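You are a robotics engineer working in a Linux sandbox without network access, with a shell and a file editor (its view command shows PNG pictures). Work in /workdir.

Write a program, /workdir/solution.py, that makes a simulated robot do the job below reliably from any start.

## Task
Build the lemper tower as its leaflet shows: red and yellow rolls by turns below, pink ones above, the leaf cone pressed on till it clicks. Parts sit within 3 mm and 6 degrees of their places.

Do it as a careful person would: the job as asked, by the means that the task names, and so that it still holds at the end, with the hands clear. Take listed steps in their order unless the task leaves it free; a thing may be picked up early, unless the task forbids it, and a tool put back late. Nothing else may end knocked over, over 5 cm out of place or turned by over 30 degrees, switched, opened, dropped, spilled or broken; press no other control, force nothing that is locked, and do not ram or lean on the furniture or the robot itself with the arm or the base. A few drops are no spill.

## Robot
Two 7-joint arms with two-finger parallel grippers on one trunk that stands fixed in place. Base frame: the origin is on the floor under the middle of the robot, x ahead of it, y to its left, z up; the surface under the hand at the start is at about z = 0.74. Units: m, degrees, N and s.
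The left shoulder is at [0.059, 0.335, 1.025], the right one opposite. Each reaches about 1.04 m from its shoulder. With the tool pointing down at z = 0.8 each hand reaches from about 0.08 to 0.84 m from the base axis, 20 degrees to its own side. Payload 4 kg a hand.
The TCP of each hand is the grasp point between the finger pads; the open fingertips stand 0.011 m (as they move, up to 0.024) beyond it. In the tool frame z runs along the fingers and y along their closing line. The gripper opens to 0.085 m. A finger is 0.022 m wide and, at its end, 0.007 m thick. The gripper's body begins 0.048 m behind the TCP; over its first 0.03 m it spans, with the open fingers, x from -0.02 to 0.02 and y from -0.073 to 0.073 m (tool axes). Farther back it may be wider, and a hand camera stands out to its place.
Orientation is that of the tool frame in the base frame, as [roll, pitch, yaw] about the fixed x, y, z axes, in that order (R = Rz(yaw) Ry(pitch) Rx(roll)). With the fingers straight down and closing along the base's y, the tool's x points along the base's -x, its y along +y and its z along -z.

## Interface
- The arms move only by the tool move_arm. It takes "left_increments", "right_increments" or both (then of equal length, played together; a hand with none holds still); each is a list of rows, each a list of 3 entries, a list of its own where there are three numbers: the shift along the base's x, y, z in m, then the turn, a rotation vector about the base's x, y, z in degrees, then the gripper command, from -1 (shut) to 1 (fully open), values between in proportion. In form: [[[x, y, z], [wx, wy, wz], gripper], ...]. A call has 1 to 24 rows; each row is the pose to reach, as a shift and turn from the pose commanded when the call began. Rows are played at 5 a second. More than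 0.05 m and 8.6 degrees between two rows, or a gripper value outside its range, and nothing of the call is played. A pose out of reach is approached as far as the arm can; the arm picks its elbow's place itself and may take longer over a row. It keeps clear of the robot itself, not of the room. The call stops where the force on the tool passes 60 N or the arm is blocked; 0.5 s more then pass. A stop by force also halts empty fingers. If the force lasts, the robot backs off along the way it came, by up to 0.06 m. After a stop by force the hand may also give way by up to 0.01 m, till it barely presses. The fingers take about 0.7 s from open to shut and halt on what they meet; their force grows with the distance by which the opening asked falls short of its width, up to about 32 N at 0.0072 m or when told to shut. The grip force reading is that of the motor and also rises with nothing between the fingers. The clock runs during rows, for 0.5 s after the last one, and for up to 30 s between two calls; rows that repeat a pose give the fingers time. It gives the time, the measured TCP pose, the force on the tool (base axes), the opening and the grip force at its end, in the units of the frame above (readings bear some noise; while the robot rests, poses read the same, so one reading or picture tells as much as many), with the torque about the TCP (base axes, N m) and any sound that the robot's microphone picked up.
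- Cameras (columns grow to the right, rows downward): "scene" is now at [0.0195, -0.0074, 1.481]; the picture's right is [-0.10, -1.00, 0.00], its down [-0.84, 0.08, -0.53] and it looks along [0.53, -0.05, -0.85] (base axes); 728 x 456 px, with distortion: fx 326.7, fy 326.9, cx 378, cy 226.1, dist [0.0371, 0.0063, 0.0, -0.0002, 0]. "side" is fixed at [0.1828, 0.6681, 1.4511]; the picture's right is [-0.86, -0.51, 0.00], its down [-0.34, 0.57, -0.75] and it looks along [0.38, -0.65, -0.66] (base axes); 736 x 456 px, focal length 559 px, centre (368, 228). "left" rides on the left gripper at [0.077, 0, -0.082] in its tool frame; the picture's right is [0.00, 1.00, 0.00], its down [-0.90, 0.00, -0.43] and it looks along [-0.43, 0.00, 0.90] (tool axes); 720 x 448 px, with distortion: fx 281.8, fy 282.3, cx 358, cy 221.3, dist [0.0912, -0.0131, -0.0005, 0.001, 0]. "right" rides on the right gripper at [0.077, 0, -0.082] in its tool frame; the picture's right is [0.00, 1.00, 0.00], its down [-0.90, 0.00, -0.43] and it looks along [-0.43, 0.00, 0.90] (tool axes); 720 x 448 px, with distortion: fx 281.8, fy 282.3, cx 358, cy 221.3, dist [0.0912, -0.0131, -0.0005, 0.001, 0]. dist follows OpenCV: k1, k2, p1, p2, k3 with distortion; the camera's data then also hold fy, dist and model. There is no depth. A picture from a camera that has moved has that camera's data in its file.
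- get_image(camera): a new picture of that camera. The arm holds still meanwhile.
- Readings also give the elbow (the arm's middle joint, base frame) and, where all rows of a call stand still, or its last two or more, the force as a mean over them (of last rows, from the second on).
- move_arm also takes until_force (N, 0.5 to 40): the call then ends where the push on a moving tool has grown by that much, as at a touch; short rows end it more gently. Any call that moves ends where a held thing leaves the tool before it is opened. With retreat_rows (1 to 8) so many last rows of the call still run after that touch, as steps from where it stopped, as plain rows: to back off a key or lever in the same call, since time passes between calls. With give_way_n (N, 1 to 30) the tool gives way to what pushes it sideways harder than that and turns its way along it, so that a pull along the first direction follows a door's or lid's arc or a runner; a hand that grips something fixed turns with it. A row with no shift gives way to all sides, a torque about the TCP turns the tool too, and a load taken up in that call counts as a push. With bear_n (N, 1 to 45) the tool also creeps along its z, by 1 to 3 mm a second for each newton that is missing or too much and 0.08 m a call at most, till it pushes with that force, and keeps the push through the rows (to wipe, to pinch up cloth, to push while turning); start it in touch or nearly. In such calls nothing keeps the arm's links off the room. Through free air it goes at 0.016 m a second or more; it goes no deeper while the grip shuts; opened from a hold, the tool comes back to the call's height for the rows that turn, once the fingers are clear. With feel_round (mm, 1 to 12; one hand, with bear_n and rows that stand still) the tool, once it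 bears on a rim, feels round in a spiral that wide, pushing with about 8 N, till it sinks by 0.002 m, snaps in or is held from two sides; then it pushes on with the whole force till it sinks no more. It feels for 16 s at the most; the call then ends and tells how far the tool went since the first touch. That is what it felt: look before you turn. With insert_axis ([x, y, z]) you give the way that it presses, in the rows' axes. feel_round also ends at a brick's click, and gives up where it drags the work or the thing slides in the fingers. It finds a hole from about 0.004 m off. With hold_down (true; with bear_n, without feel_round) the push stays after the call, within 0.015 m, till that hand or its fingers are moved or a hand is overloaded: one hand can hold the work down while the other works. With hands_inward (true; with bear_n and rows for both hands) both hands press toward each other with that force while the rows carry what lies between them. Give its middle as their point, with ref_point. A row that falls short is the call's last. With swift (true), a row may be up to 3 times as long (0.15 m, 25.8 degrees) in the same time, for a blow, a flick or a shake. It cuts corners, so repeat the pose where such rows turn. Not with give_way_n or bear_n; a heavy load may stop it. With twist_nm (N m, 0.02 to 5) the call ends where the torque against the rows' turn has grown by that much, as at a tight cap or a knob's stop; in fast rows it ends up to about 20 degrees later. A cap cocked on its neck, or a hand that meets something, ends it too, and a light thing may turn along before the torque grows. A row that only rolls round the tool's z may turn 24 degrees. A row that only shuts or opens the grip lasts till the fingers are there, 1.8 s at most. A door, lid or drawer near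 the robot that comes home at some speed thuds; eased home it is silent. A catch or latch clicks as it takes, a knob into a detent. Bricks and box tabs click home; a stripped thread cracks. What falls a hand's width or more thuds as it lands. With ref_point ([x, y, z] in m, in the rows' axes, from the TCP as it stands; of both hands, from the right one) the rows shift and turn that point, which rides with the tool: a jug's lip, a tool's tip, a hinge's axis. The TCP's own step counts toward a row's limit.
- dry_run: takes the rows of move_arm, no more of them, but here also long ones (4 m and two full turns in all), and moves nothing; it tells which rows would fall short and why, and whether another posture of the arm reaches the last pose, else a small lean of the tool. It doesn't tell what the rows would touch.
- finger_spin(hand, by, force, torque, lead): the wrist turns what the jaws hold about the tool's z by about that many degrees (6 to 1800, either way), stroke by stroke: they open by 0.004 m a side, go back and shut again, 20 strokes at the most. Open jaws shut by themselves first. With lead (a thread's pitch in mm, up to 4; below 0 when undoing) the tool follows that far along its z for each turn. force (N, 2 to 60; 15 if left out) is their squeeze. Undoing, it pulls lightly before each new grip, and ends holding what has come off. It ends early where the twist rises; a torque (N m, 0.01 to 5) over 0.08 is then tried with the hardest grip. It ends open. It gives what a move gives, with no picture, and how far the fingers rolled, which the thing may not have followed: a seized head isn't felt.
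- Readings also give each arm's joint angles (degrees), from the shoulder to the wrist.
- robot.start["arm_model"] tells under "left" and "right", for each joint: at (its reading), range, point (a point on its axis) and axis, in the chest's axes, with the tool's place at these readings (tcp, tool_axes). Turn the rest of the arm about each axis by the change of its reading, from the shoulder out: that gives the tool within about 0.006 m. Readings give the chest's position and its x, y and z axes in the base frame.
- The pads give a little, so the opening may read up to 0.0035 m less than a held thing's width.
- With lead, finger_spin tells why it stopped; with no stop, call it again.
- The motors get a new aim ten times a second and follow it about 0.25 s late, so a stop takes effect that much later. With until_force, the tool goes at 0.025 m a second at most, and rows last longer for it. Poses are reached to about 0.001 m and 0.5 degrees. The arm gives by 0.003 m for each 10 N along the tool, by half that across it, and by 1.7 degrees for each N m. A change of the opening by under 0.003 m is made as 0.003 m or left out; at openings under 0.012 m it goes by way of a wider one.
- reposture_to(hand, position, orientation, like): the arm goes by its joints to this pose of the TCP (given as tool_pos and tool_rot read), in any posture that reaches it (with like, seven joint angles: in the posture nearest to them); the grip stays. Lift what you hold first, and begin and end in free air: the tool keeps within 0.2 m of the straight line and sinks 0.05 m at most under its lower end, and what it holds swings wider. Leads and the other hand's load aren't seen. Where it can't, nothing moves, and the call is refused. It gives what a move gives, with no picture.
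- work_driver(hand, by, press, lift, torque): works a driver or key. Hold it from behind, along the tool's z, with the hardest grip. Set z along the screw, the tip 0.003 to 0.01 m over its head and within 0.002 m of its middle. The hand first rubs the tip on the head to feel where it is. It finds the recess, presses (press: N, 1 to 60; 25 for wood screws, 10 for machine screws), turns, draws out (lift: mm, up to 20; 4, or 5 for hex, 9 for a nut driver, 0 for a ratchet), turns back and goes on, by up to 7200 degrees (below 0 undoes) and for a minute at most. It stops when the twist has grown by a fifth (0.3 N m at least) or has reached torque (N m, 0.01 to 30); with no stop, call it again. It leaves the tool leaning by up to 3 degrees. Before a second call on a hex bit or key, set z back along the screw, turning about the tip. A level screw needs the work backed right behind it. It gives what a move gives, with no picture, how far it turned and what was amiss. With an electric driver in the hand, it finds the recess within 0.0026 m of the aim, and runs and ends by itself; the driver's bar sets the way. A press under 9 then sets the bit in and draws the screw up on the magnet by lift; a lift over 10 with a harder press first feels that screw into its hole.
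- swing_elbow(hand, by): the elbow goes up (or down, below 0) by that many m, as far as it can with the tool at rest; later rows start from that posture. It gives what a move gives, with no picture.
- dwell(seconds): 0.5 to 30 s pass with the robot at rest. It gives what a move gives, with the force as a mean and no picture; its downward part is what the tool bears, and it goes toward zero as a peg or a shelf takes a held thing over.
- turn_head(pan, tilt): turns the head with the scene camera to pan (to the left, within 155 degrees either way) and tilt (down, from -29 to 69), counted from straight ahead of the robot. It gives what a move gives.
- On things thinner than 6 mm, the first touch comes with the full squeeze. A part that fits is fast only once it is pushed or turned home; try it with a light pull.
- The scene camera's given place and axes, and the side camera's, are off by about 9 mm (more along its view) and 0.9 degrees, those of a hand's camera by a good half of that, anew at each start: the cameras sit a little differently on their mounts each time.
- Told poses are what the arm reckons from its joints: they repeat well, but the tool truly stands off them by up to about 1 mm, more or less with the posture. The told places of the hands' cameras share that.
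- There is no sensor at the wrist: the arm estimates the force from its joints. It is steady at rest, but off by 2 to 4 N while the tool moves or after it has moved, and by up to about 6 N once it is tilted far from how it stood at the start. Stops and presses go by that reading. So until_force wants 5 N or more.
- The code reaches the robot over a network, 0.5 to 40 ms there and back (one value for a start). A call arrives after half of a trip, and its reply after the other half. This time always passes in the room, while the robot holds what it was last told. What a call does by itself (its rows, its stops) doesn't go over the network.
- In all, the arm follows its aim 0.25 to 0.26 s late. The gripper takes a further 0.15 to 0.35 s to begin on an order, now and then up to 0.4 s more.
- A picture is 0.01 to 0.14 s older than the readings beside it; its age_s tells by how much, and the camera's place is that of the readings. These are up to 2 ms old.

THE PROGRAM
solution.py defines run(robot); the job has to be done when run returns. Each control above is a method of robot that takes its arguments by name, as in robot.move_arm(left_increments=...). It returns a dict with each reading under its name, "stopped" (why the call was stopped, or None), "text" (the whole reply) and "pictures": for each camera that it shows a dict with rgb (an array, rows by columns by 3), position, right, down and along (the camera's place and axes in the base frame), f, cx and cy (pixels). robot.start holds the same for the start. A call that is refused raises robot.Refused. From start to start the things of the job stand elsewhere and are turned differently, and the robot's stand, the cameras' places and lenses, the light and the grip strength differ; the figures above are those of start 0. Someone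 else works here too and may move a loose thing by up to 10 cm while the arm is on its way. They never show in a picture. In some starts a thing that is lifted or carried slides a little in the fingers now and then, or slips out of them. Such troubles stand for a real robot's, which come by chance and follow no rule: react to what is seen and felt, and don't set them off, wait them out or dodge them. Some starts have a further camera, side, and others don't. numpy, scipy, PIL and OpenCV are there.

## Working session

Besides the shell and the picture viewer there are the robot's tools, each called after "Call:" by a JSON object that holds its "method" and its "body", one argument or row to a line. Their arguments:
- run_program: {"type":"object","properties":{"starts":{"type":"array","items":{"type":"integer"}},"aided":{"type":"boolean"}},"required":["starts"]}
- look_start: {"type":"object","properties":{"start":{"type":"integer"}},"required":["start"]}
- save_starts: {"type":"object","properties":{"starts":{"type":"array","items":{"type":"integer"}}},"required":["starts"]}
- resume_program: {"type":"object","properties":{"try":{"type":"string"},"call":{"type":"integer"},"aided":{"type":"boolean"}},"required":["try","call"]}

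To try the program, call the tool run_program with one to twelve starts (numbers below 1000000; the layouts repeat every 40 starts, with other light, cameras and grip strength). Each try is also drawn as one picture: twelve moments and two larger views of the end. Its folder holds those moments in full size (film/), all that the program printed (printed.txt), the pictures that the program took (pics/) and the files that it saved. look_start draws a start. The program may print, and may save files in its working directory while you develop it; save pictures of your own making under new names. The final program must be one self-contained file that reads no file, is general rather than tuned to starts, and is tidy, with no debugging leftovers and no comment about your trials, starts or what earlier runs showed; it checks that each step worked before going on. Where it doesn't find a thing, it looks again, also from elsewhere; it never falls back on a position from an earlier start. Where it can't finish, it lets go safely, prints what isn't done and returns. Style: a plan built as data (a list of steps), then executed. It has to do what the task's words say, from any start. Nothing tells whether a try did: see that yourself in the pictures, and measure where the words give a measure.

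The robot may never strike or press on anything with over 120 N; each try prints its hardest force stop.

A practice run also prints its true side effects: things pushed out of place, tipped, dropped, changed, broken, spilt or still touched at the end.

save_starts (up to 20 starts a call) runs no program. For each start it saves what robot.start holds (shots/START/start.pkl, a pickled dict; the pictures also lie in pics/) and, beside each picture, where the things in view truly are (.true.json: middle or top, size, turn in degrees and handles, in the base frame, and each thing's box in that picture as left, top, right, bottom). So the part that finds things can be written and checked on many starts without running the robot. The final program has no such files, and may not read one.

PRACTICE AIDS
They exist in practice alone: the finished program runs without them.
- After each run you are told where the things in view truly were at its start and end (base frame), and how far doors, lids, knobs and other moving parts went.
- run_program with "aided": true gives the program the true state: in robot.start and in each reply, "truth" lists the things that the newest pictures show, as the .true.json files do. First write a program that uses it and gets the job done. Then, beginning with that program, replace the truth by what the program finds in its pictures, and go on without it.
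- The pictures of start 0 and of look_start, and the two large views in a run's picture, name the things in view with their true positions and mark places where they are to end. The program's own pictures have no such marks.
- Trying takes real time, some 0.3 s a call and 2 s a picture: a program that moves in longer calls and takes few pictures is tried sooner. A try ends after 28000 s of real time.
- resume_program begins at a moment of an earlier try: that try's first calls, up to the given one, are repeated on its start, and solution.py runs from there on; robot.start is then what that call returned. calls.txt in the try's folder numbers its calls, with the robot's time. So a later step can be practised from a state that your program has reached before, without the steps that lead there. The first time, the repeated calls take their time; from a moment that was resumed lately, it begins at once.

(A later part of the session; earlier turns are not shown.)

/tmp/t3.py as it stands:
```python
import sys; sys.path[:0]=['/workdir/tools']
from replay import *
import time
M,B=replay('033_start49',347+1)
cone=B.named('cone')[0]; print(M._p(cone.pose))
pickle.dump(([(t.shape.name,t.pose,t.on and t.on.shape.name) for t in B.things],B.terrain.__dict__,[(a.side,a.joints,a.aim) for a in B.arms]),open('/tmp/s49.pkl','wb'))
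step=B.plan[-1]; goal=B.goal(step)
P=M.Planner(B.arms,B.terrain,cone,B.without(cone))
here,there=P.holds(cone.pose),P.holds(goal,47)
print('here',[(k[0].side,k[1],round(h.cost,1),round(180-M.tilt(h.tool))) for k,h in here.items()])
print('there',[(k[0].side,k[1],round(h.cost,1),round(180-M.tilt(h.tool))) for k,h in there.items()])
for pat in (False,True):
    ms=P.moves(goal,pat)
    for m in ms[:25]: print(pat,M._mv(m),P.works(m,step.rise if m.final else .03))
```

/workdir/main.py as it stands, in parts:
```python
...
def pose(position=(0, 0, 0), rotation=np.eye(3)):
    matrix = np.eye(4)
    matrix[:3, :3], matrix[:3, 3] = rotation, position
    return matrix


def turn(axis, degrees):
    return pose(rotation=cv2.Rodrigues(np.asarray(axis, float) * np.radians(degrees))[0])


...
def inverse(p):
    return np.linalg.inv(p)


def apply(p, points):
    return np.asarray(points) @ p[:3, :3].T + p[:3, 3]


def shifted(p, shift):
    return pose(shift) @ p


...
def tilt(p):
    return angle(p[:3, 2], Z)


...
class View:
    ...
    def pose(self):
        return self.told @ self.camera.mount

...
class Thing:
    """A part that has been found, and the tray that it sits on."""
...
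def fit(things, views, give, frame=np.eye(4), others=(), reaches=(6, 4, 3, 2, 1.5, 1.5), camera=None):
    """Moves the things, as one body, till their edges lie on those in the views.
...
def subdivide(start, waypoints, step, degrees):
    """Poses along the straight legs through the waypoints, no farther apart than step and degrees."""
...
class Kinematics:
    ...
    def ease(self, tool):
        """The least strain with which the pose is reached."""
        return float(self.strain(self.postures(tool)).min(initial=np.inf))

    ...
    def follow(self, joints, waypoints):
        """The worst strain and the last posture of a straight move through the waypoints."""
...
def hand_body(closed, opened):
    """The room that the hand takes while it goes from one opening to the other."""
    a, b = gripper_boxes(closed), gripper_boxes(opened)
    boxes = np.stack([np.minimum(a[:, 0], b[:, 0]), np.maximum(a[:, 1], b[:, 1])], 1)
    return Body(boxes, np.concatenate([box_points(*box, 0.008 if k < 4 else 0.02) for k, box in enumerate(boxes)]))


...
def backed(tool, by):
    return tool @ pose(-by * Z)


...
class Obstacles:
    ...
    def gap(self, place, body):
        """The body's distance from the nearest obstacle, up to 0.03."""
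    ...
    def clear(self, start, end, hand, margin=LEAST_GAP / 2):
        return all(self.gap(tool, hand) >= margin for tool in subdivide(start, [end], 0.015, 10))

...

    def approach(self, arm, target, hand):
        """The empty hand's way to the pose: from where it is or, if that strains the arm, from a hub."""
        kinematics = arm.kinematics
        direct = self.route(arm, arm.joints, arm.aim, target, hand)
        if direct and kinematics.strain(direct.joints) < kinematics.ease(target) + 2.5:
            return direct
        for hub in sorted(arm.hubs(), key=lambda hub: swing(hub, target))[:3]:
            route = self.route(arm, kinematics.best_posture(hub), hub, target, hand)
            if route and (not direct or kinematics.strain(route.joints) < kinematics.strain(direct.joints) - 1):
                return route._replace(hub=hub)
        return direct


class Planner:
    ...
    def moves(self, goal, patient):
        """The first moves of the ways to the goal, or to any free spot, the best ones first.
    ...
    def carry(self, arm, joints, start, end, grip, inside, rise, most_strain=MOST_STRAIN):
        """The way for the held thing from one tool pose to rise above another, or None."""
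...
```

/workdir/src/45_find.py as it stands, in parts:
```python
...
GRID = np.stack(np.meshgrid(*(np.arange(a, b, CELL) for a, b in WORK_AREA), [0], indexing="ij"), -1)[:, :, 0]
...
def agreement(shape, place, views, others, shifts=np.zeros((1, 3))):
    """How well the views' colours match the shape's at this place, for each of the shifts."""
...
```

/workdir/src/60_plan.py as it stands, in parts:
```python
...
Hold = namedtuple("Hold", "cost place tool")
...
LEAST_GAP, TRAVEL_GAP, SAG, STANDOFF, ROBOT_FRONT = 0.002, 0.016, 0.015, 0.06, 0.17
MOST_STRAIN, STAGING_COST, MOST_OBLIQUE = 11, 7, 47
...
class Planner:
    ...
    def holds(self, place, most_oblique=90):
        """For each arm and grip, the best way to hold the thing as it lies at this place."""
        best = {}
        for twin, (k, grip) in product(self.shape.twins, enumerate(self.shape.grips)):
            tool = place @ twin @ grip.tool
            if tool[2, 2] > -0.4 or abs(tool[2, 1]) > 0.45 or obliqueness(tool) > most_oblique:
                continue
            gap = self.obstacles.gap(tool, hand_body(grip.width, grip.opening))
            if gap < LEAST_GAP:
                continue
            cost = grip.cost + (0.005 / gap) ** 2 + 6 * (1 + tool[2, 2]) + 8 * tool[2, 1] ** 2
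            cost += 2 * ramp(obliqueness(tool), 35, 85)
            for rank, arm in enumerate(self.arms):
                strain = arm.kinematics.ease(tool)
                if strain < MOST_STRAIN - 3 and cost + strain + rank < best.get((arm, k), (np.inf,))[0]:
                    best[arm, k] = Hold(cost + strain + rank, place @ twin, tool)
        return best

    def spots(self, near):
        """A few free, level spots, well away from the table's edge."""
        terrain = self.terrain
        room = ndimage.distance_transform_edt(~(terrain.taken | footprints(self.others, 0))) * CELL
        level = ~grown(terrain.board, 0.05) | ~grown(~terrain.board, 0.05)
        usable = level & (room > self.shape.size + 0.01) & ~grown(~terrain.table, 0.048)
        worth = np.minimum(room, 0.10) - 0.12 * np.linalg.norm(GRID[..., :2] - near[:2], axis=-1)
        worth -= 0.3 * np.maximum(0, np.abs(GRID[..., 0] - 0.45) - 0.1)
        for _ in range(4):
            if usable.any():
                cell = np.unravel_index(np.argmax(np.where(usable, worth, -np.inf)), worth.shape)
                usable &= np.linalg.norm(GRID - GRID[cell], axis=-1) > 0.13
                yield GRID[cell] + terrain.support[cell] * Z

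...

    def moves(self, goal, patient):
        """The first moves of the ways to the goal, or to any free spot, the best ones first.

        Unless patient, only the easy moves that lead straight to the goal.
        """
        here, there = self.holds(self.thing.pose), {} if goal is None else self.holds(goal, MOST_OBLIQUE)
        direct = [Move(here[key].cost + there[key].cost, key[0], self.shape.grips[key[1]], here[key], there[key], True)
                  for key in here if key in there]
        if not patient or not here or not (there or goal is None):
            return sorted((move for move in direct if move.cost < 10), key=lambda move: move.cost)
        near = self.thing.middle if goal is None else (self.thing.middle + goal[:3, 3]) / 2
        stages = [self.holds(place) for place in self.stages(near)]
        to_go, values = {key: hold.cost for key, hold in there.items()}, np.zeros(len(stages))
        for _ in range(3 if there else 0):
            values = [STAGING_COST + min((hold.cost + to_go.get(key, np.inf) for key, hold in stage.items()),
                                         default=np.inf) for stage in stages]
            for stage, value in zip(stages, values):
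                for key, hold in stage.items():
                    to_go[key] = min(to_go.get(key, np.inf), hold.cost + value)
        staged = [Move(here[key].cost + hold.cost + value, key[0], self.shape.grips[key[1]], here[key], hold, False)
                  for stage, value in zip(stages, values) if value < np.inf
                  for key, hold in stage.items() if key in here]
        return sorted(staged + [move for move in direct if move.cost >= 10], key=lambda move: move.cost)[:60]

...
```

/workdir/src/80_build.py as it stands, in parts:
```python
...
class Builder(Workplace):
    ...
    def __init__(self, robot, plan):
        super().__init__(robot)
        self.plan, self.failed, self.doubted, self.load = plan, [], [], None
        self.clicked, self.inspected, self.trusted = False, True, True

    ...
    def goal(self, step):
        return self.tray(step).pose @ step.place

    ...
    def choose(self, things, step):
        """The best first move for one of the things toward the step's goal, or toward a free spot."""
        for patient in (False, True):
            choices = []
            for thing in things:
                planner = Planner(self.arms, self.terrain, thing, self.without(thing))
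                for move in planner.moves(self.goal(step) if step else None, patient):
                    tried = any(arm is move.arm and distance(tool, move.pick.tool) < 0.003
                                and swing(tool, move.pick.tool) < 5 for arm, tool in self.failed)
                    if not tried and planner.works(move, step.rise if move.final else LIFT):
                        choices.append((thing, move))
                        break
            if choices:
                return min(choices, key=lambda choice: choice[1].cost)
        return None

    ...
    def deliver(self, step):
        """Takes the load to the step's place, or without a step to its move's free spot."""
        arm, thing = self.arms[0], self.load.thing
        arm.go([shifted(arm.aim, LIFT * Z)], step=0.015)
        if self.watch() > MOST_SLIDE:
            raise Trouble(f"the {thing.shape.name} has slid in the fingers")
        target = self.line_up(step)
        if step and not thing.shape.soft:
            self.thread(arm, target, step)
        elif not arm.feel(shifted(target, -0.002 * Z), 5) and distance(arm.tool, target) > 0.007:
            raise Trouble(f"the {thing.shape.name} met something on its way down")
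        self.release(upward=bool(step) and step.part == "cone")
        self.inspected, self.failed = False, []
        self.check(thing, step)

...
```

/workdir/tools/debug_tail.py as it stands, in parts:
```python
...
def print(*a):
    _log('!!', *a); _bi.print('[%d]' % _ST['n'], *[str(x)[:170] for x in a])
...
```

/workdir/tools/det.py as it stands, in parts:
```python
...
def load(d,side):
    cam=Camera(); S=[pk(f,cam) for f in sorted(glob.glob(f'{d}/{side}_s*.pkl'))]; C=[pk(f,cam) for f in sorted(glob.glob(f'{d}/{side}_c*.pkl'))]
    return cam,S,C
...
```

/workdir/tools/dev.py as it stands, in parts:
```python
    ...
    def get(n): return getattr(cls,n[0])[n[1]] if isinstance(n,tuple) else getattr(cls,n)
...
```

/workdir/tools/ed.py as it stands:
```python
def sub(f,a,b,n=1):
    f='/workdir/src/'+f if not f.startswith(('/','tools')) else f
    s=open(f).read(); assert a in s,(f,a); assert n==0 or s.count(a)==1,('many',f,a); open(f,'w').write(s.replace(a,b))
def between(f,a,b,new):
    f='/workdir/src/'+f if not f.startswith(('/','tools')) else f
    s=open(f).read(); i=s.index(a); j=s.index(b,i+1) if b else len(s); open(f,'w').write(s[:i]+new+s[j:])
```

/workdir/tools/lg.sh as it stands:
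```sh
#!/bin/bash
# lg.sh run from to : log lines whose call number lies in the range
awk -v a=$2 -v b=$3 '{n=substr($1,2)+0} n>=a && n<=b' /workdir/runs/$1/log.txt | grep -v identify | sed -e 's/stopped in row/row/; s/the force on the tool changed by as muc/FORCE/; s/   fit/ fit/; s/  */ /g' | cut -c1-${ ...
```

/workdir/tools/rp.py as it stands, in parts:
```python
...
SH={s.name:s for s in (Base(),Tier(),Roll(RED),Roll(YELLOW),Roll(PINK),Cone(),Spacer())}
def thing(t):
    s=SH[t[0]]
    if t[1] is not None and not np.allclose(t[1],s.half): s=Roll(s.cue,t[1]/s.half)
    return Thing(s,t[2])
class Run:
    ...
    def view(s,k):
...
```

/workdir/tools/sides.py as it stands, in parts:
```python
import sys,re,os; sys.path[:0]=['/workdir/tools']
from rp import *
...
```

```bash
cd /workdir && cat >> /tmp/t3.py <<'E'
print()
for key,h in there.items():
    arm,g=key[0],cone.shape.grips[key[1]]
    hand=M.hand_body(g.opening,g.opening); put=h.tool
    print(arm.side,key[1],[round(1000*P.obstacles.gap(t,hand),1) for t in M.subdivide(put,[M.backed(put,.06)],.015,10)], round(1000*P.obstacles.gap(put,M.hand_body(g.width,g.opening)),1),
     [round(1000*P.obstacles.gap(t,M.hand_body(g.width,g.width)),1) for t in M.subdivide(M.shifted(put,step.rise*M.Z),[put],.015,10)], round(arm.kinematics.ease(put),1), round(arm.kinematics.ease(M.backed(put,.06)),1))
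for m in P.moves(goal,False):
    arm,g,pick,put=m.arm,m.grip,m.pick.tool,m.put.tool
    hand=M.hand_body(g.opening,g.opening)
    print('pick clear',P.obstacles.clear(pick,M.backed(pick,.06),hand,M.LEAST_GAP))
    r=P.obstacles.approach(arm,M.backed(pick,.06),hand); print('approach',r and r.strain)
    if r:
        s,j=arm.kinematics.follow(r.joints,[pick]); print(s,j.round())
        for ms in (11,15,25,100):
            c=P.carry(arm,j,pick,put,g,M.inverse(g.tool),step.rise,ms); print(ms,c and (c.strain,c.joints.round()))
E
sed -i 's/^    for m in ms\[:25\].*$/    pass/' /tmp/t3.py; python3 /tmp/t3.py | tail -n +4
```

```text
left 0 [np.float64(21.8), np.float64(30.0), np.float64(30.0), np.float64(30.0)] 6.8 [np.float64(13.7), np.float64(6.8)] 0.0 0.0
left 1 [np.float64(23.3), np.float64(30.0), np.float64(30.0), np.float64(30.0), np.float64(30.0)] 11.2 [np.float64(15.7), np.float64(11.2)] 0.0 0.0
left 2 [np.float64(19.5), np.float64(26.0), np.float64(30.0), np.float64(30.0), np.float64(30.0)] 5.8 [np.float64(13.8), np.float64(5.8)] 0.1 0.1
left 3 [np.float64(24.7), np.float64(30.0), np.float64(30.0), np.float64(30.0)] 10.3 [np.float64(14.9), np.float64(10.3)] 0.0 0.1
left 4 [np.float64(13.6), np.float64(22.3), np.float64(25.8), np.float64(13.5)] 6.2 [np.float64(14.5), np.float64(6.2)] 0.0 0.0
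left 5 [np.float64(17.9), np.float64(27.0), np.float64(20.9), np.float64(8.7)] 9.2 [np.float64(15.0), np.float64(9.2)] 0.0 0.0
left 6 [np.float64(11.5), np.float64(9.5), np.float64(-4.0), np.float64(-17.5)] 7.6 [np.float64(14.5), np.float64(7.6)] 0.0 0.2
left 7 [np.float64(15.0), np.float64(4.1), np.float64(-9.4), np.float64(-22.9)] 9.0 [np.float64(15.0), np.float64(9.0)] 0.0 0.2
right 0 [np.float64(21.1), np.float64(26.1), np.float64(30.0), np.float64(30.0), np.float64(30.0)] 6.9 [np.float64(13.8), np.float64(6.9)] 0.0 0.0
right 1 [np.float64(23.3), np.float64(30.0), np.float64(30.0), np.float64(30.0), np.float64(30.0)] 11.2 [np.float64(15.7), np.float64(11.2)] 0.0 0.1
right 2 [np.float64(19.5), np.float64(26.0), np.float64(30.0), np.float64(30.0), np.float64(30.0)] 5.8 [np.float64(13.8), np.float64(5.8)] 0.0 0.4
right 3 [np.float64(20.9), np.float64(30.0), np.float64(30.0), np.float64(30.0)] 9.5 [np.float64(15.3), np.float64(9.5)] 0.0 0.0
right 4 [np.float64(13.6), np.float64(22.3), np.float64(25.8), np.float64(13.5)] 6.2 [np.float64(14.5), np.float64(6.2)] 0.0 0.0
right 5 [np.float64(17.9), np.float64(27.0), np.float64(20.9), np.float64(8.7)] 9.2 [np.float64(15.0), np.float64(9.2)] 0.0 0.0
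right 6 [np.float64(11.5), np.float64(9.5), np.float64(-4.0), np.float64(-17.5)] 7.6 [np.float64(14.5), np.float64(7.6)] 0.0 0.1
right 7 [np.float64(15.0), np.float64(4.1), np.float64(-9.4), np.float64(-22.9)] 9.0 [np.float64(15.0), np.float64(9.0)] 0.0 0.1
pick clear True
approach 0.10003250052628548
0.12267489454849381 [ 31.  48.  -4. 120. 104.  43.  18.]
11 (0.22354462662153604, array([  47.,   44.,  -15.,  115.,  108.,   65., -153.]))
15 (0.22354462662153604, array([  47.,   44.,  -15.,  115.,  108.,   65., -153.]))
25 (0.22354462662153604, array([  47.,   44.,  -15.,  115.,  108.,   65., -153.]))
100 (0.22354462662153604, array([  47.,   44.,  -15.,  115.,  108.,   65., -153.]))
pick clear True
approach 0.09808385631473261
0.10899024666057401 [ 30.  48.  -5. 120. 103.  44.  19.]
11 (0.17685962049921883, array([  47.,   43.,  -16.,  115.,  108.,   66., -152.]))
15 (0.17685962049921883, array([  47.,   43.,  -16.,  115.,  108.,   66., -152.]))
25 (0.17685962049921883, array([  47.,   43.,  -16.,  115.,  108.,   66., -152.]))
100 (0.17685962049921883, array([  47.,   43.,  -16.,  115.,  108.,   66., -152.]))
pick clear True
approach 0.07129165169037412
0.0008095832116558574 [ 38.  63. -31.  83. 110.  38.  71.]
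11 (0.09506171163357603, array([  22.,   56.,  -52.,  118.,  124.,   87., -141.]))
15 (0.09506171163357603, array([  22.,   56.,  -52.,  118.,  124.,   87., -141.]))
25 (0.09506171163357603, array([  22.,   56.,  -52.,  118.,  124.,   87., -141.]))
100 (0.09506171163357603, array([  22.,   56.,  -52.,  118.,  124.,   87., -141.]))
```

```bash
cd /workdir && python3 - <<'E'
import sys; sys.path[:0]=['/workdir/tools']
from ed import *
sub('60_plan.py','''                strain = arm.kinematics.ease(tool)
                if strain < MOST_STRAIN - 3 and cost + strain + rank < best.get((arm, k), (np.inf,))[0]:
                    best[arm, k] = Hold(cost + strain + rank, place @ twin, tool)
''','''                strain = arm.kinematics.ease(tool)
                if (strain < MOST_STRAIN - 3 and cost + strain + rank < best.get((arm, k), (np.inf,))[0]
                        and self.obstacles.gap(backed(tool, STANDOFF), hand) >= LEAST_GAP):
                    best[arm, k] = Hold(cost + strain + rank, place @ twin, tool)
''')
sub('60_plan.py','''            gap = self.obstacles.gap(tool, hand_body(grip.width, grip.opening))
''','''            hand = hand_body(grip.width, grip.opening)
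            gap = self.obstacles.gap(tool, hand)
''')
sub('60_plan.py','''        worth -= 0.3 * np.maximum(0, np.abs(GRID[..., 0] - 0.45) - 0.1)
''','''        worth -= 0.3 * np.maximum(0, np.abs(GRID[..., :2] - (0.45, 0)) - (0.1, 0.45)).sum(-1)
''')
sub('60_plan.py','''    def moves(self, goal, patient):
        """The first moves of the ways to the goal, or to any free spot, the best ones first.

        Unless patient, only the easy moves that lead straight to the goal.
        """''','''    def moves(self, goal, patient, earlier):
        """The first moves of the ways to the goal, or to any free spot, the best ones first.

        Unless patient, only the easy moves that lead straight to the goal. To put the thing down as
        in one of the earlier poses, which have not led to the goal, costs extra.
        """''')
sub('60_plan.py','''        stages = [self.holds(place) for place in self.stages(near)]
''','''        places = list(self.stages(near))
        stages = [self.holds(place) for place in places]
        fees = [STAGING_COST + 4 * sum(abs(tilt(place) - tilt(other)) < 10 for other in earlier) for place in places]
''')
sub('60_plan.py','''            values = [STAGING_COST + min((hold.cost + to_go.get(key, np.inf) for key, hold in stage.items()),
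                                         default=np.inf) for stage in stages]
''','''            values = [fee + min((hold.cost + to_go.get(key, np.inf) for key, hold in stage.items()), default=np.inf)
                      for stage, fee in zip(stages, fees)]
''')
sub('80_build.py','planner.moves(self.goal(step) if step else None, patient)','planner.moves(self.goal(step) if step else None, patient, self.staged)')
sub('80_build.py','self.plan, self.failed, self.doubted, self.load = plan, [], [], None','self.plan, self.failed, self.doubted, self.staged, self.load = plan, [], [], [], None')
sub('80_build.py','''        self.inspected, self.failed = False, []
''','''        self.inspected, self.failed, self.staged = False, [], [] if step else [*self.staged, thing.pose]
''')
E
tools/lg.sh 033_start50 222 312 190 | grep -v "fit#"
```

```text
[222 p54] recognise yellow roll (0.4266 0.0396 0.7761 t0.9 h149.7) merit 0.78 band 1.00
[222 p54] check OK yellow roll d[0. 0. 0.] misfit 0.20
[222 p54] choose == spacer right cost 2.6 w25 (0.495 -0.297 0.804 lean 29 cam 119)->(0.456 0.103 0.816 lean 30 cam -0) 
[224 p55] recognise spacer (0.4917 -0.2931 0.7782 t1.2 h-0.2) merit 0.92 
[226 p55] move {'until_force': 5} [0.4952, -0.2982, 0.8034] F [-0.3, 1.8, 0.8] op 0.0391 0.0 
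[228 p55] set_grip op 0.0249 squeeze 34.5
[229 p55] TRUE bamboo spacer [0.492, -0.293, 0.808] yaw -23.0 tilt 1
[231 p56] TRUE bamboo spacer [0.475, -0.092, 0.9] yaw -85.0 tilt 12
[232 p56] TRUE bamboo spacer [0.46, 0.103, 0.944] yaw -143.0 tilt 4
[233 p57] in_hand SLID spacer d[-13.5 -0.7 -3.5] r[ -0.2 -14. -0.5] share 0.75
[234 p57] TRUE bamboo spacer [0.473, 0.105, 0.951] yaw -142.0 tilt 18
[236 p58] TRUE bamboo spacer [0.474, 0.104, 0.931] yaw -142.0 tilt 18
[238 p59] TRUE bamboo spacer [0.474, 0.104, 0.929] yaw -143.0 tilt 18
[239 p59] TRUE bamboo spacer [0.477, 0.103, 0.9] yaw -143.0 tilt 19
[239 p59] move {'until_force': 8} [0.4667, 0.1022, 0.9238] F [2.5, -1.1, -3.4] op 0.0249 35.5 row 5 (right hand): FORCE 
[240 p59] TRUE bamboo spacer [0.478, 0.103, 0.897] yaw -143.0 tilt 19
[240 p59] move {'until_force': 8} [0.4678, 0.1033, 0.9203] F [0.9, 2.6, -3.1] op 0.0249 34.8 row 3 (right hand): FORCE 
[241 p59] TRUE bamboo spacer [0.482, 0.102, 0.885] yaw -143.0 tilt 20
[241 p59] move {'until_force': 8} [0.4713, 0.1012, 0.9079] F [2.1, 2.3, -1.8] op 0.0249 34.9 row 4 (right hand): FORCE 
[242 p59] TRUE bamboo spacer [0.485, 0.099, 0.873] yaw -143.0 tilt 20
[242 p59] move {'until_force': 8} [0.4744, 0.0988, 0.8963] F [0.7, 1.6, -2.4] op 0.0249 35.0 row 4 (right hand): FORCE 
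[242 p59] !! Trouble: the spacer does not go down the pole.
[243 p59] TRUE bamboo spacer [0.487, -0.1, 0.901] yaw -86.0 tilt 7
[244 p59] TRUE bamboo spacer [0.494, -0.296, 0.808] yaw -24.0 tilt 5
[245 p59] TRUE bamboo spacer [0.494, -0.296, 0.78] yaw -24.0 tilt 5
[245 p59] move {'until_force': 5} [0.4946, -0.298, 0.8056] F [1.5, 1.1, 0.7] op 0.0249 34.5 
[246 p59] TRUE bamboo spacer [0.493, -0.294, 0.778] yaw -24.0 tilt 0
[247 p59] set_grip op 0.0397 squeeze 0.1
[248 p59] forget spacer(0.4966 -0.3029 0.7782 t14.4 h-60.1)
[256 p62] search spacer 3 views -> ['(0.4918 -0.2936 0.7774 t0.1 h-0.2)']
[256 p62] choose == spacer right cost 3.3 w25 (0.496 -0.301 0.792 lean 30 cam 120)->(0.458 0.105 0.806 lean 30 cam -0) 
[259 p63] recognise spacer (0.4921 -0.2937 0.7781 t0.1 h-0.4) merit 0.90 
[261 p63] move {'until_force': 5} [0.4966, -0.3003, 0.7922] F [-0.2, 0.8, 0.8] op 0.0397 0.0 
[263 p63] set_grip op 0.0249 squeeze 34.7
[264 p63] TRUE bamboo spacer [0.493, -0.294, 0.809] yaw -24.0 tilt 0
[266 p64] TRUE bamboo spacer [0.48, -0.095, 0.898] yaw -83.0 tilt 13
[267 p64] TRUE bamboo spacer [0.466, 0.106, 0.944] yaw -144.0 tilt 0
[269 p65] TRUE bamboo spacer [0.465, 0.105, 0.926] yaw -143.0 tilt 0
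[272 p66] TRUE bamboo spacer [0.466, 0.105, 0.79] yaw -147.0 tilt 0
[272 p66] move {'until_force': 8} [0.4563, 0.1047, 0.8619] F [0.9, 1.3, -1.5] op 0.0119 34.8 row 10 (right hand): the held thing left the tool; the comm 
[275 p66] set_grip op 0.0119 squeeze 34.8
[275 p66] !! Trouble: the spacer does not go down the pole.
[277 p66] set_grip op 0.0391 squeeze 0.1
[278 p66] forget spacer(0.4652 0.1054 0.8467 t0.2 h-179.9)
[286 p69] search spacer 3 views -> []
[286 p69] choose == upper tier right cost 1.1 w25 (0.465 -0.134 0.793 lean 1 cam 60)->(0.465 0.105 0.864 lean 0 cam -180) 
[294 p72] inspect done
[294 p72] choose == upper tier right cost 1.1 w25 (0.465 -0.134 0.793 lean 1 cam 60)->(0.464 0.105 0.863 lean 0 cam -180) 
[297 p73] recognise upper tier (0.4640 -0.1355 0.7478 t0.2 h-0.0) merit 0.82 
[299 p73] move {'until_force': 5} [0.4638, -0.1357, 0.7926] F [0.1, 0.3, 0.6] op 0.0389 0.2 
[301 p73] set_grip op 0.0244 squeeze 34.7
[302 p73] TRUE upper tier [0.465, -0.134, 0.803] yaw -89.0 tilt 0
[304 p74] TRUE upper tier [0.465, -0.02, 0.92] yaw -32.0 tilt 0
[305 p74] TRUE upper tier [0.465, 0.105, 0.931] yaw 30.0 tilt 0
[307 p75] TRUE upper tier [0.465, 0.104, 0.921] yaw 30.0 tilt 0
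[309 p76] TRUE upper tier [0.463, 0.105, 0.922] yaw 30.0 tilt 0
[310 p76] TRUE upper tier [0.464, 0.105, 0.843] yaw 35.0 tilt 0
[310 p76] move {'until_force': 8} [0.4642, 0.1046, 0.8626] F [4.1, 2.8, -1.2] op 0.0241 34.8 
[311 p77] in_hand SLID upper tier d[0.3 0.1 0.4] r[ 0.1 0.1 -4.5] share 0.79
[312 p77] TRUE upper tier [0.464, 0.105, 0.843] yaw 30.0 tilt 0
```

```bash
cd /workdir && tools/lg.sh 033_start50 229 239 190 | grep "fit#"; grep -h "SLID spacer\|SLID cone" runs/0[23]*/log.txt | cut -c1-120; grep -l "SLID spacer" runs/0[23]*/log.txt
```

```text
[230 p56] fit#67 spacer 1 v1 d[-0.4 1.3 -1. ] r[ 0.5 0.7 -0.3] share 0.81 
[233 p57] fit#68 spacer 1 v1 d[-0. -0.3 -0.6] r[ 0.1 1.3 -0.1] share 0.24 
[233 p57] fit#69 spacer 1 v1 d[0.1 0. 0. ] r[-0. -0.1 0. ] share 0.75 
[233 p57] fit#70 base 7 v1 d[2. 1.7 0.8] r[0.1 0. 0. ] share 0.74 
[235 p58] fit#71 spacer 1 v1 d[0.3 0.3 0.2] r[-0.2 0.1 0.1] share 0.64 
[235 p58] fit#72 base 7 v1 d[0.9 0.1 1.1] r[ 0. 0. -0.1] share 0.69 
[237 p59] fit#73 spacer 1 v1 d[-0.3 -0.1 2.7] r[ 0.1 -0.2 -0.1] share 0.47 
[237 p59] fit#74 base 7 v1 d[ 0.1 -0.1 0.9] r[0. 0. 0.1] share 0.73 
[164 p55] in_hand SLID spacer d[-2.8  0.3  1.2] r[0.  0.6 0.2] share 0.98
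[454 p106] in_hand SLID cone d[-0.8  0.1  2.9] r[-0.  -0.3 -0.2] share 0.76
[404 p98] in_hand SLID cone d[-2.1  0.9  2.6] r[-0.   4.5  0. ] share 0.62
[357 p90] in_hand SLID spacer d[2.7 0.5 6.3] r[ 0.1 -1.1  0.3] share 0.90
[551 p136] in_hand SLID cone d[-1.3  0.3  2.8] r[-0.1 -2.2 -0.9] share 0.91
[320 p86] in_hand SLID cone d[-2.5  0.3  2.6] r[-0.  8. -0.] share 0.60
[211 p58] in_hand SLID spacer d[-6.4  0.  -2.9] r[  0.  -14.5   0. ] share 0.65
[215 p60] in_hand SLID spacer d[6.3 0.2 3. ] r[-0.1 13.6 -0.4] share 0.84
[345 p91] in_hand SLID cone d[5.  0.1 0.3] r[-0.   4.1 -0.2] share 0.61
[348 p92] in_hand SLID cone d[-2.6  0.2  2.3] r[-0.  -2.4 -0.2] share 0.73
[405 p104] in_hand SLID cone d[-0.8  0.3 -0.1] r[-0.  -4.8 -0.2] share 0.77
[308 p81] in_hand SLID cone d[-0.7  0.4  4.3] r[0.  2.4 0. ] share 0.70
[347 p90] in_hand SLID cone d[1.7 0.2 2.6] r[-0.   0.8 -0.1] share 0.85
[311 p83] in_hand SLID cone d[-3.4  0.1  4.3] r[-0.   5.5 -0. ] share 0.69
[338 p87] in_hand SLID cone d[-1.6  1.   3. ] r[-0.   3.8 -0.1] share 0.61
[377 p98] in_hand SLID cone d[-3.1  0.   2.6] r[-0.   2.6 -0. ] share 0.74
[393 p102] in_hand SLID cone d[-4.   1.3  6.5] r[ 0.   5.3 -0.2] share 0.62
[416 p109] in_hand SLID cone d[-2.9 -0.2  4.4] r[-0.   4.5  0. ] share 0.56
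[450 p120] in_hand SLID cone d[-0.8  0.2  3.8] r[ 0.   2.7 -0. ] share 0.72
[480 p129] in_hand SLID cone d[-0.1  0.5  4.2] r[0.  3.2 0. ] share 0.67
[516 p138] in_hand SLID cone d[-1.   0.9  5.2] r[ 0.   3.8 -0.2] share 0.72
[536 p143] in_hand SLID cone d[-4.3  1.2  3. ] r[-0.   8.1 -0. ] share 0.76
[558 p150] in_hand SLID cone d[-3.1  0.1  3.6] r[-0.  5. -0.] share 0.63
[592 p161] in_hand SLID cone d[-0.4  0.5  4. ] r[ 0.   3.8 -0.2] share 0.65
[612 p166] in_hand SLID cone d[-4.2  1.4  3. ] r[ 0.   7.6 -0.1] share 0.75
[630 p171] in_hand SLID cone d[-4.   1.5  3.4] r[-0.   7.5 -0.1] share 0.70
[633 p172] in_hand SLID cone d[ 0.1 -0.1 -3.3] r[0.  1.8 0. ] share 0.83
[649 p176] in_hand SLID cone d[-1.8  1.   4. ] r[-0.   3.2 -0.1] share 0.56
[698 p190] in_hand SLID cone d[-2.8  1.2  4.6] r[-0.   5.4 -0.1] share 0.65
[723 p197] in_hand SLID cone d[-3.2  1.1  1.7] r[0.  6.1 0. ] share 0.76
[759 p207] in_hand SLID cone d[1.2 0.7 3.8] r[0.  4.5 0. ] share 0.69
[789 p216] in_hand SLID cone d[-1.3  0.2  3.9] r[ 0.   3.1 -0.3] share 0.72
[809 p221] in_hand SLID cone d[-3.9  1.2  2.1] r[-0.   6.4 -0. ] share 0.76
[852 p233] in_hand SLID cone d[-4.8  1.3  2.9] r[ 0.   8.6 -0. ] share 0.76
[894 p245] in_hand SLID cone d[-3.3  0.1  4.6] r[0.  4.2 0.1] share 0.62
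[914 p251] in_hand SLID cone d[-2.2  0.2  3.3] r[0.  2.5 0. ] share 0.68
[932 p256] in_hand SLID cone d[-4.1  0.1  4.1] r[-0.   3.7 -0.1] share 0.59
[950 p261] in_hand SLID cone d[-2.2  0.8  3.8] r[-0.   4.5 -0.3] share 0.63
[975 p268] in_hand SLID cone d[-3.   1.2  2.4] r[ 0.  7. -0.] share 0.71
[1009 p277] in_hand SLID cone d[0.1 0.3 4. ] r[-0.   3.4  0.3] share 0.65
[1029 p282] in_hand SLID cone d[-5.   1.4  2.9] r[ 0.   7.7 -0.1] share 0.77
[1071 p294] in_hand SLID cone d[-2.4  1.1  4.9] r[-0.   4.9 -0. ] share 0.64
[1074 p295] in_hand SLID cone d[-0.2  0.  -4.2] r[0.  2.8 0.1] share 0.79
[1090 p299] in_hand SLID cone d[-1.7  1.2  3.8] r[-0.   2.7 -0. ] share 0.52
[233 p57] in_hand SLID spacer d[-13.5  -0.7  -3.5] r[ -0.2 -14.   -0.5] share 0.75
[330 p87] in_hand SLID cone d[-1.6  0.5  3.3] r[ 0.1 -0.3  0.2] share 0.77
[333 p88] in_hand SLID cone d[-1.6  0.4 -6.4] r[  0.1 -16.9   0.5] share 0.54
[337 p90] in_hand SLID cone d[0.7 0.1 1.4] r[-0.   4.6  0. ] share 0.82
[343 p90] in_hand SLID cone d[-1.9 -0.6  0. ] r[0.  4.9 0.1] share 0.68
[361 p95] in_hand SLID cone d[-2.3 -0.3  3.5] r[0.  4.6 0.2] share 0.73
[195 p55] in_hand SLID spacer d[6.7 0.5 0.6] r[-0.  12.1 -0.1] share 0.66
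[197 p56] in_hand SLID spacer d[-7.8 -0.1 -3.9] r[ -0.1 -19.8  -0.3] share 0.47
[961 p226] in_hand SLID cone d[-0.3  0.3  4. ] r[ 0.   3.5 -0.2] share 0.75
runs/021_start3/log.txt
runs/031_start4/log.txt
runs/032_start14/log.txt
runs/033_start50/log.txt
runs/033_start53/log.txt
```

```bash
cd /workdir && cat > /tmp/t4.py <<'E'
import sys; sys.path[:0]=['/workdir/tools']
from rp import *
R=Run('033_start50')
t=R.rec[232][2]['truth']; t=t['things'] if isinstance(t,dict) else t
for x in t:
    if x['name'] in('bamboo spacer','leaf cone'): print(x)
E
python3 /tmp/t4.py; python3 tools/rp.py 033_start50 67 68 69 71 73; cat tools/held.py | head -40
```

```text
{'name': 'bamboo spacer', 'centre': [0.46, 0.103, 0.944], 'size': [0.026, 0.025, 0.058], 'yaw': -143.0, 'tilt': 4, 'foot_top_z': [0.913, 0.974]}
{'name': 'leaf cone', 'centre': [0.566, -0.28, 0.762], 'size': [0.041, 0.041, 0.075], 'yaw': -79.0, 'tilt': 108, 'foot_top_z': [0.726, 0.797]}
import sys; sys.path[:0]=['/workdir/tools']
from rp import *
def dataset(names):
    D=[]
    for name in names:
        R=Run(name); k=0; last=None
        for i,(n,kw,rep) in enumerate(R.rec):
            if n!='get_image': last=rep; continue
            side,tool,op=R.meta[k]; k+=1
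            if not(.029<op<.036 or .048<op<.054) or last[side+'_grip_force']<1.5: continue
            T=rep.get('truth'); T=T['things'] if isinstance(T,dict) else T
            ts=[t for t in T or [] if 'roll' in t['name'] and np.linalg.norm(np.array(t['centre'])-tool[:3,3])<.03]
            if ts and ts[0]['tilt']<=1:
                t=ts[0]; col={'red':RED,'yel':YELLOW,'pin':PINK}[t['name'][:3]]
                D.append((name,k,R.view(k-1),col,pose(t['centre'])@turn(Z,t['yaw']),op))
    return D
if __name__=='__main__':
    D=dataset(sys.argv[1:]); pickle.dump(D,open('/workdir/view/held.pkl','wb')); print(len(D))
```

View /workdir/view/a.png

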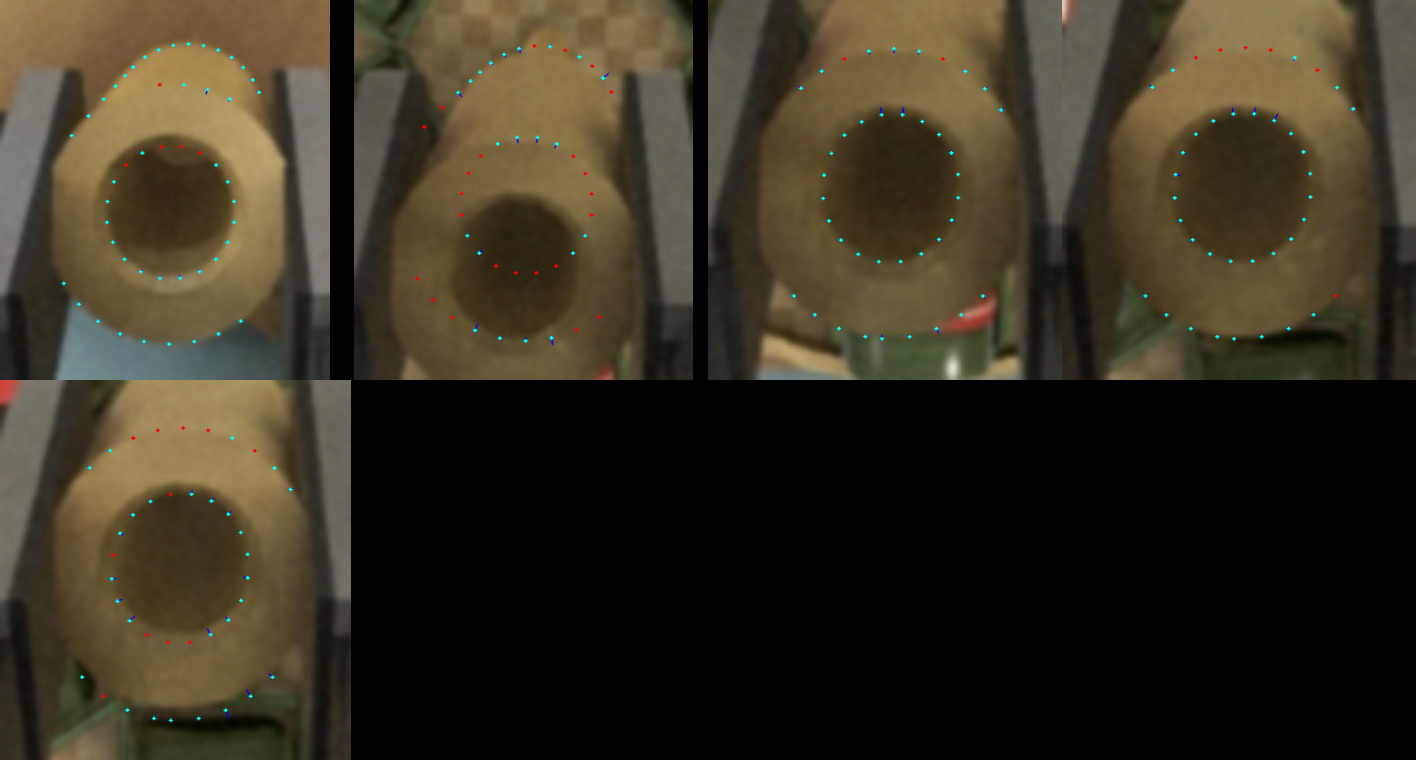

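```bash
cd /workdir && cat > tools/held2.py <<'E'
import sys,re,os; sys.path[:0]=['/workdir/tools']
from rp import *
out=[]
for d in sorted(os.listdir('runs')):
    if not re.match(sys.argv[1],d) or not os.path.exists(f'runs/{d}/rec.pkl'): continue
    R=Run(d); imgs=[(i,x[2]) for i,x in enumerate(R.rec) if x[0]=='get_image']; prev=None
    for n,f in enumerate(R.fits):
        name=f['things'][0][0]
        if f['reaches']!=(10,7,5,3,2,1.5) or name not in('spacer','cone') or f['give'][1]!=0.001: continue
        k=f['views'][0]; i,rep=imgs[k]; T=rep.get('truth') or R.rec[i-1][2].get('truth'); T=T['things'] if isinstance(T,dict) else T
        ts=[t for t in T or [] if name in t['name']]
        if not ts: continue
        v=R.view(k); ins=inverse(v.tool)@f['things'][0][2]
        first=prev!=(name,k-1); prev=(name,k)
        out.append((d,n,name,first,v,ins,ts[0]))
    R._v.clear()
pickle.dump(out,open(sys.argv[2],'wb')); print(len(out))
E
df -h /workdir | tail -1; (python3 tools/held2.py '03[12]_' view/held_a.pkl & python3 tools/held2.py '033_' view/held_b.pkl; wait); ls -la view/held_*
```

```text
/dev/vda        252G  5.8G   76G   8% /
95
179
-rw-r--r-- 1 agent agent  650008657 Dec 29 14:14 view/held_a.pkl
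-rw-r--r-- 1 agent agent 1217488483 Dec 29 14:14 view/held_b.pkl
```

```bash
cd /workdir && cat > /tmp/t5.py <<'E'
import sys; sys.path[:0]=['/workdir/tools']
from rp import *
def variant(degs,rot,odd,stop=0.6):
  def f(shape, inside, view):
    fits=[]
    for x, z, degrees in product((0, -0.007, 0.007, -0.014, 0.014), (0, 0.007, 0.014, 0.021), degs):
        guess = Thing(shape, view.tool @ pose(x * X + z * Z) @ turn(Y, degrees) @ inside)
        give = (0.005, 0.001, 0.004, 0.7, rot, 1.5)
        place, share = fit([guess], [view], give, view.tool, reaches=(10, 7, 5, 3, 2, 1.5))
        odds = (0.9 if fits else 1) * (odd if degrees else 1)
        fits.append((odds * share * agreement(shape, place, [view], [])[0] ** 0.5, share, inverse(view.tool) @ place))
        if fits[0][1] > stop: break
    _, share, place = max(fits, key=lambda f: f[0])
    return place, share
  return f
V={'cur':variant((0,-15,15),8,.85),'no15':variant((0,),8,1),'no15r4':variant((0,),4,1),'no15r2':variant((0,),2,1)}
D=pickle.load(open(sys.argv[1],'rb')); res=[]
state={}
for d,n,name,first,v,ins,t in D:
    sh=SH[name]; row={}
    if first: state={k:ins for k in V}
    for k,f in V.items():
        p,share=f(sh,state[k],v)
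        if share>.35: state[k]=p
        w=v.tool@p; c=apply(w,np.array([0,0,.0375 if name=='cone' else 0]))
        tl=tilt(w); tt=t['tilt']
        if name=='spacer': tl,tt=min(tl,180-tl),min(tt,180-tt)
        row[k]=((c-t['centre'])*1000,tl-tt,share)
    res.append((d,n,name,t['tilt'],row))
pickle.dump(res,open(sys.argv[1]+'.res','wb'))
E
(python3 /tmp/t5.py view/held_a.pkl & python3 /tmp/t5.py view/held_b.pkl; wait); cat > /tmp/t6.py <<'E'
import pickle,numpy as np
res=pickle.load(open('view/held_a.pkl.res','rb'))+pickle.load(open('view/held_b.pkl.res','rb'))
for name in('spacer','cone'):
  for k in res[0][4]:
    r=[x for x in res if x[2]==name]
    e=np.array([np.linalg.norm(x[4][k][0][:2]) for x in r]); t=np.abs([x[4][k][1] for x in r]); s=np.array([x[4][k][2] for x in r])
    print(name,k,len(r),'xy',np.percentile(e,[50,90,98,100]).round(1),'tilt',np.percentile(t,[50,90,98,100]).round(1),'share',np.percentile(s,[0,5,50]).round(2))
for x in res:
    if any(np.linalg.norm(v[0][:2])>4 or abs(v[1])>6 for v in x[4].values()):
        print(x[0][2:],x[1],x[2],x[3],' | '.join('%.0f %.0f %.2f'%(np.linalg.norm(v[0][:2]),v[1],v[2]) for v in x[4].values()))
E
python3 /tmp/t6.py
```

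```text
spacer cur 78 xy [1.3 3.7 6.3 7.7] tilt [ 0.7  2.5 12.3 13.6] share [0.37 0.57 0.76]
spacer no15 78 xy [1.3 2.4 3.9 4.9] tilt [0.6 2.  2.5 8.6] share [0.4  0.56 0.76]
spacer no15r4 78 xy [1.3 2.6 3.5 3.9] tilt [0.6 1.9 3.1 7. ] share [0.38 0.49 0.75]
spacer no15r2 78 xy [1.2 2.6 3.4 3.6] tilt [0.7 2.1 3.9 6.4] share [0.43 0.52 0.76]
cone cur 196 xy [2.2 3.4 5.5 8.6] tilt [ 3.2  6.4  7.5 17.8] share [0.44 0.51 0.68]
cone no15 196 xy [ 2.2  3.4  5.5 16.2] tilt [2.7 5.9 7.1 7.7] share [0.31 0.49 0.66]
cone no15r4 196 xy [ 2.   3.4  5.1 17.1] tilt [1.8 4.5 5.3 6.6] share [0.34 0.45 0.62]
cone no15r2 196 xy [ 1.9  3.5  7.  17.4] tilt [1.4 2.4 3.9 5.5] share [0.33 0.39 0.56]
1_start22 140 cone 106 1 3 0.51 | 1 3 0.51 | 1 2 0.45 | 5 -1 0.44
1_start4 98 spacer 90 2 -9 0.91 | 2 -9 0.91 | 2 -7 0.91 | 2 -6 0.91
1_start4 100 spacer 175 4 -2 0.93 | 4 -2 0.93 | 4 -3 0.93 | 3 -4 0.93
1_start4 102 spacer 175 5 -1 0.96 | 5 -1 0.96 | 4 -3 0.96 | 4 -3 0.96
1_start7 126 cone 108 2 7 0.57 | 4 3 0.45 | 2 1 0.37 | 5 -1 0.41
1_start7 128 cone 101 2 6 0.71 | 3 5 0.69 | 1 1 0.57 | 8 -1 0.40
1_start7 129 cone 101 2 6 0.70 | 2 5 0.69 | 0 1 0.53 | 5 -1 0.44
2_start14 77 spacer 1 5 14 0.65 | 3 -0 0.40 | 3 -0 0.44 | 3 -0 0.58
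2_start14 80 spacer 14 5 -13 0.71 | 3 0 0.80 | 3 0 0.78 | 3 0 0.79
2_start25 140 cone 108 3 -4 0.58 | 3 -4 0.58 | 5 2 0.64 | 4 1 0.72
2_start25 142 cone 3 2 -1 0.68 | 2 -1 0.68 | 4 2 0.71 | 4 1 0.72
2_start28 140 cone 2 5 1 0.69 | 5 1 0.69 | 2 -1 0.63 | 0 1 0.62
2_start28 142 cone 2 6 3 0.66 | 6 3 0.66 | 4 -1 0.61 | 1 1 0.62
2_start31 131 cone 108 5 2 0.72 | 5 2 0.72 | 3 -0 0.62 | 2 -2 0.59
2_start38 136 cone 83 4 -2 0.86 | 4 -2 0.86 | 4 -2 0.87 | 4 -1 0.87
2_start6 124 cone 108 4 3 0.62 | 4 3 0.62 | 3 2 0.66 | 3 1 0.58
2_start6 125 cone 4 5 -3 0.75 | 5 -3 0.75 | 5 -3 0.81 | 4 -2 0.80
2_start6 127 cone 4 5 -4 0.67 | 5 -4 0.67 | 5 -3 0.73 | 4 -2 0.78
3_start48 122 cone 106 1 7 0.66 | 1 7 0.66 | 1 2 0.57 | 1 2 0.57
3_start48 124 cone 101 2 7 0.70 | 2 7 0.70 | 0 1 0.58 | 0 1 0.58
3_start48 125 cone 101 2 7 0.70 | 2 7 0.70 | 1 2 0.58 | 1 2 0.58
3_start48 144 cone 108 2 -0 0.58 | 2 -0 0.58 | 3 1 0.63 | 4 1 0.63
3_start49 147 cone 106 2 6 0.54 | 2 6 0.54 | 1 1 0.48 | 2 2 0.48
3_start49 150 cone 102 3 7 0.58 | 3 7 0.58 | 3 1 0.47 | 3 1 0.49
3_start49 172 cone 108 1 7 0.76 | 2 2 0.51 | 2 1 0.46 | 3 -1 0.41
3_start49 180 cone 105 2 8 0.63 | 2 8 0.63 | 3 5 0.53 | 2 2 0.45
3_start49 182 cone 101 3 6 0.60 | 3 6 0.60 | 3 5 0.60 | 2 2 0.52
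3_start49 183 cone 101 3 7 0.59 | 3 7 0.59 | 3 5 0.57 | 2 1 0.45
3_start49 194 cone 108 2 6 0.73 | 3 4 0.57 | 3 1 0.44 | 2 -1 0.49
3_start49 200 cone 108 2 7 0.72 | 2 2 0.53 | 2 1 0.49 | 2 -0 0.42
3_start49 204 cone 104 2 6 0.84 | 2 6 0.84 | 2 5 0.80 | 7 -4 0.35
3_start49 222 cone 102 2 6 0.67 | 2 6 0.67 | 1 2 0.55 | 1 2 0.55
3_start49 257 cone 108 2 7 0.77 | 3 4 0.61 | 2 1 0.47 | 2 -1 0.35
3_start49 270 cone 106 2 6 0.61 | 2 6 0.61 | 2 2 0.52 | 2 2 0.54
3_start49 272 cone 102 3 7 0.63 | 3 7 0.63 | 2 1 0.48 | 2 1 0.46
3_start49 273 cone 102 2 7 0.67 | 2 7 0.67 | 2 2 0.49 | 2 1 0.48
3_start49 286 cone 102 2 7 0.65 | 2 7 0.65 | 2 5 0.60 | 1 2 0.53
3_start49 292 cone 103 3 6 0.61 | 3 6 0.61 | 2 4 0.56 | 2 1 0.47
3_start49 296 cone 108 2 6 0.72 | 2 4 0.58 | 2 1 0.43 | 2 0 0.36
3_start49 306 cone 108 2 6 0.77 | 3 3 0.57 | 2 1 0.48 | 2 -0 0.36
3_start49 308 cone 101 2 6 0.77 | 3 6 0.76 | 3 4 0.62 | 2 1 0.42
3_start49 318 cone 108 3 6 0.60 | 3 6 0.60 | 2 1 0.46 | 2 1 0.48
3_start51 132 cone 2 9 15 0.51 | 9 -2 0.36 | 9 -2 0.38 | 9 -2 0.40
3_start51 135 cone 19 8 -18 0.65 | 16 2 0.36 | 17 -1 0.36 | 17 -1 0.36
3_start51 137 cone 19 7 -14 0.77 | 16 1 0.31 | 17 -1 0.34 | 17 -2 0.33
3_start52 132 cone 102 1 6 0.71 | 1 6 0.71 | 2 6 0.72 | 1 3 0.52
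3_start52 133 cone 102 1 7 0.70 | 1 7 0.70 | 1 7 0.71 | 1 3 0.53
3_start52 141 cone 2 2 -1 0.83 | 2 -1 0.83 | 2 -1 0.80 | 4 -1 0.75
3_start53 71 spacer 1 7 11 0.66 | 2 -0 0.51 | 3 0 0.50 | 3 0 0.51
3_start53 74 spacer 10 8 -9 0.37 | 1 2 0.65 | 3 1 0.38 | 2 0 0.43
3_start53 77 spacer 9 5 8 0.77 | 1 -1 0.94 | 1 -0 0.89 | 1 0 0.92
3_start53 79 spacer 9 5 7 0.89 | 1 -1 0.93 | 2 -0 0.93 | 2 0 0.93
3_start55 307 cone 108 4 1 0.87 | 4 1 0.87 | 4 1 0.87 | 4 1 0.86
```

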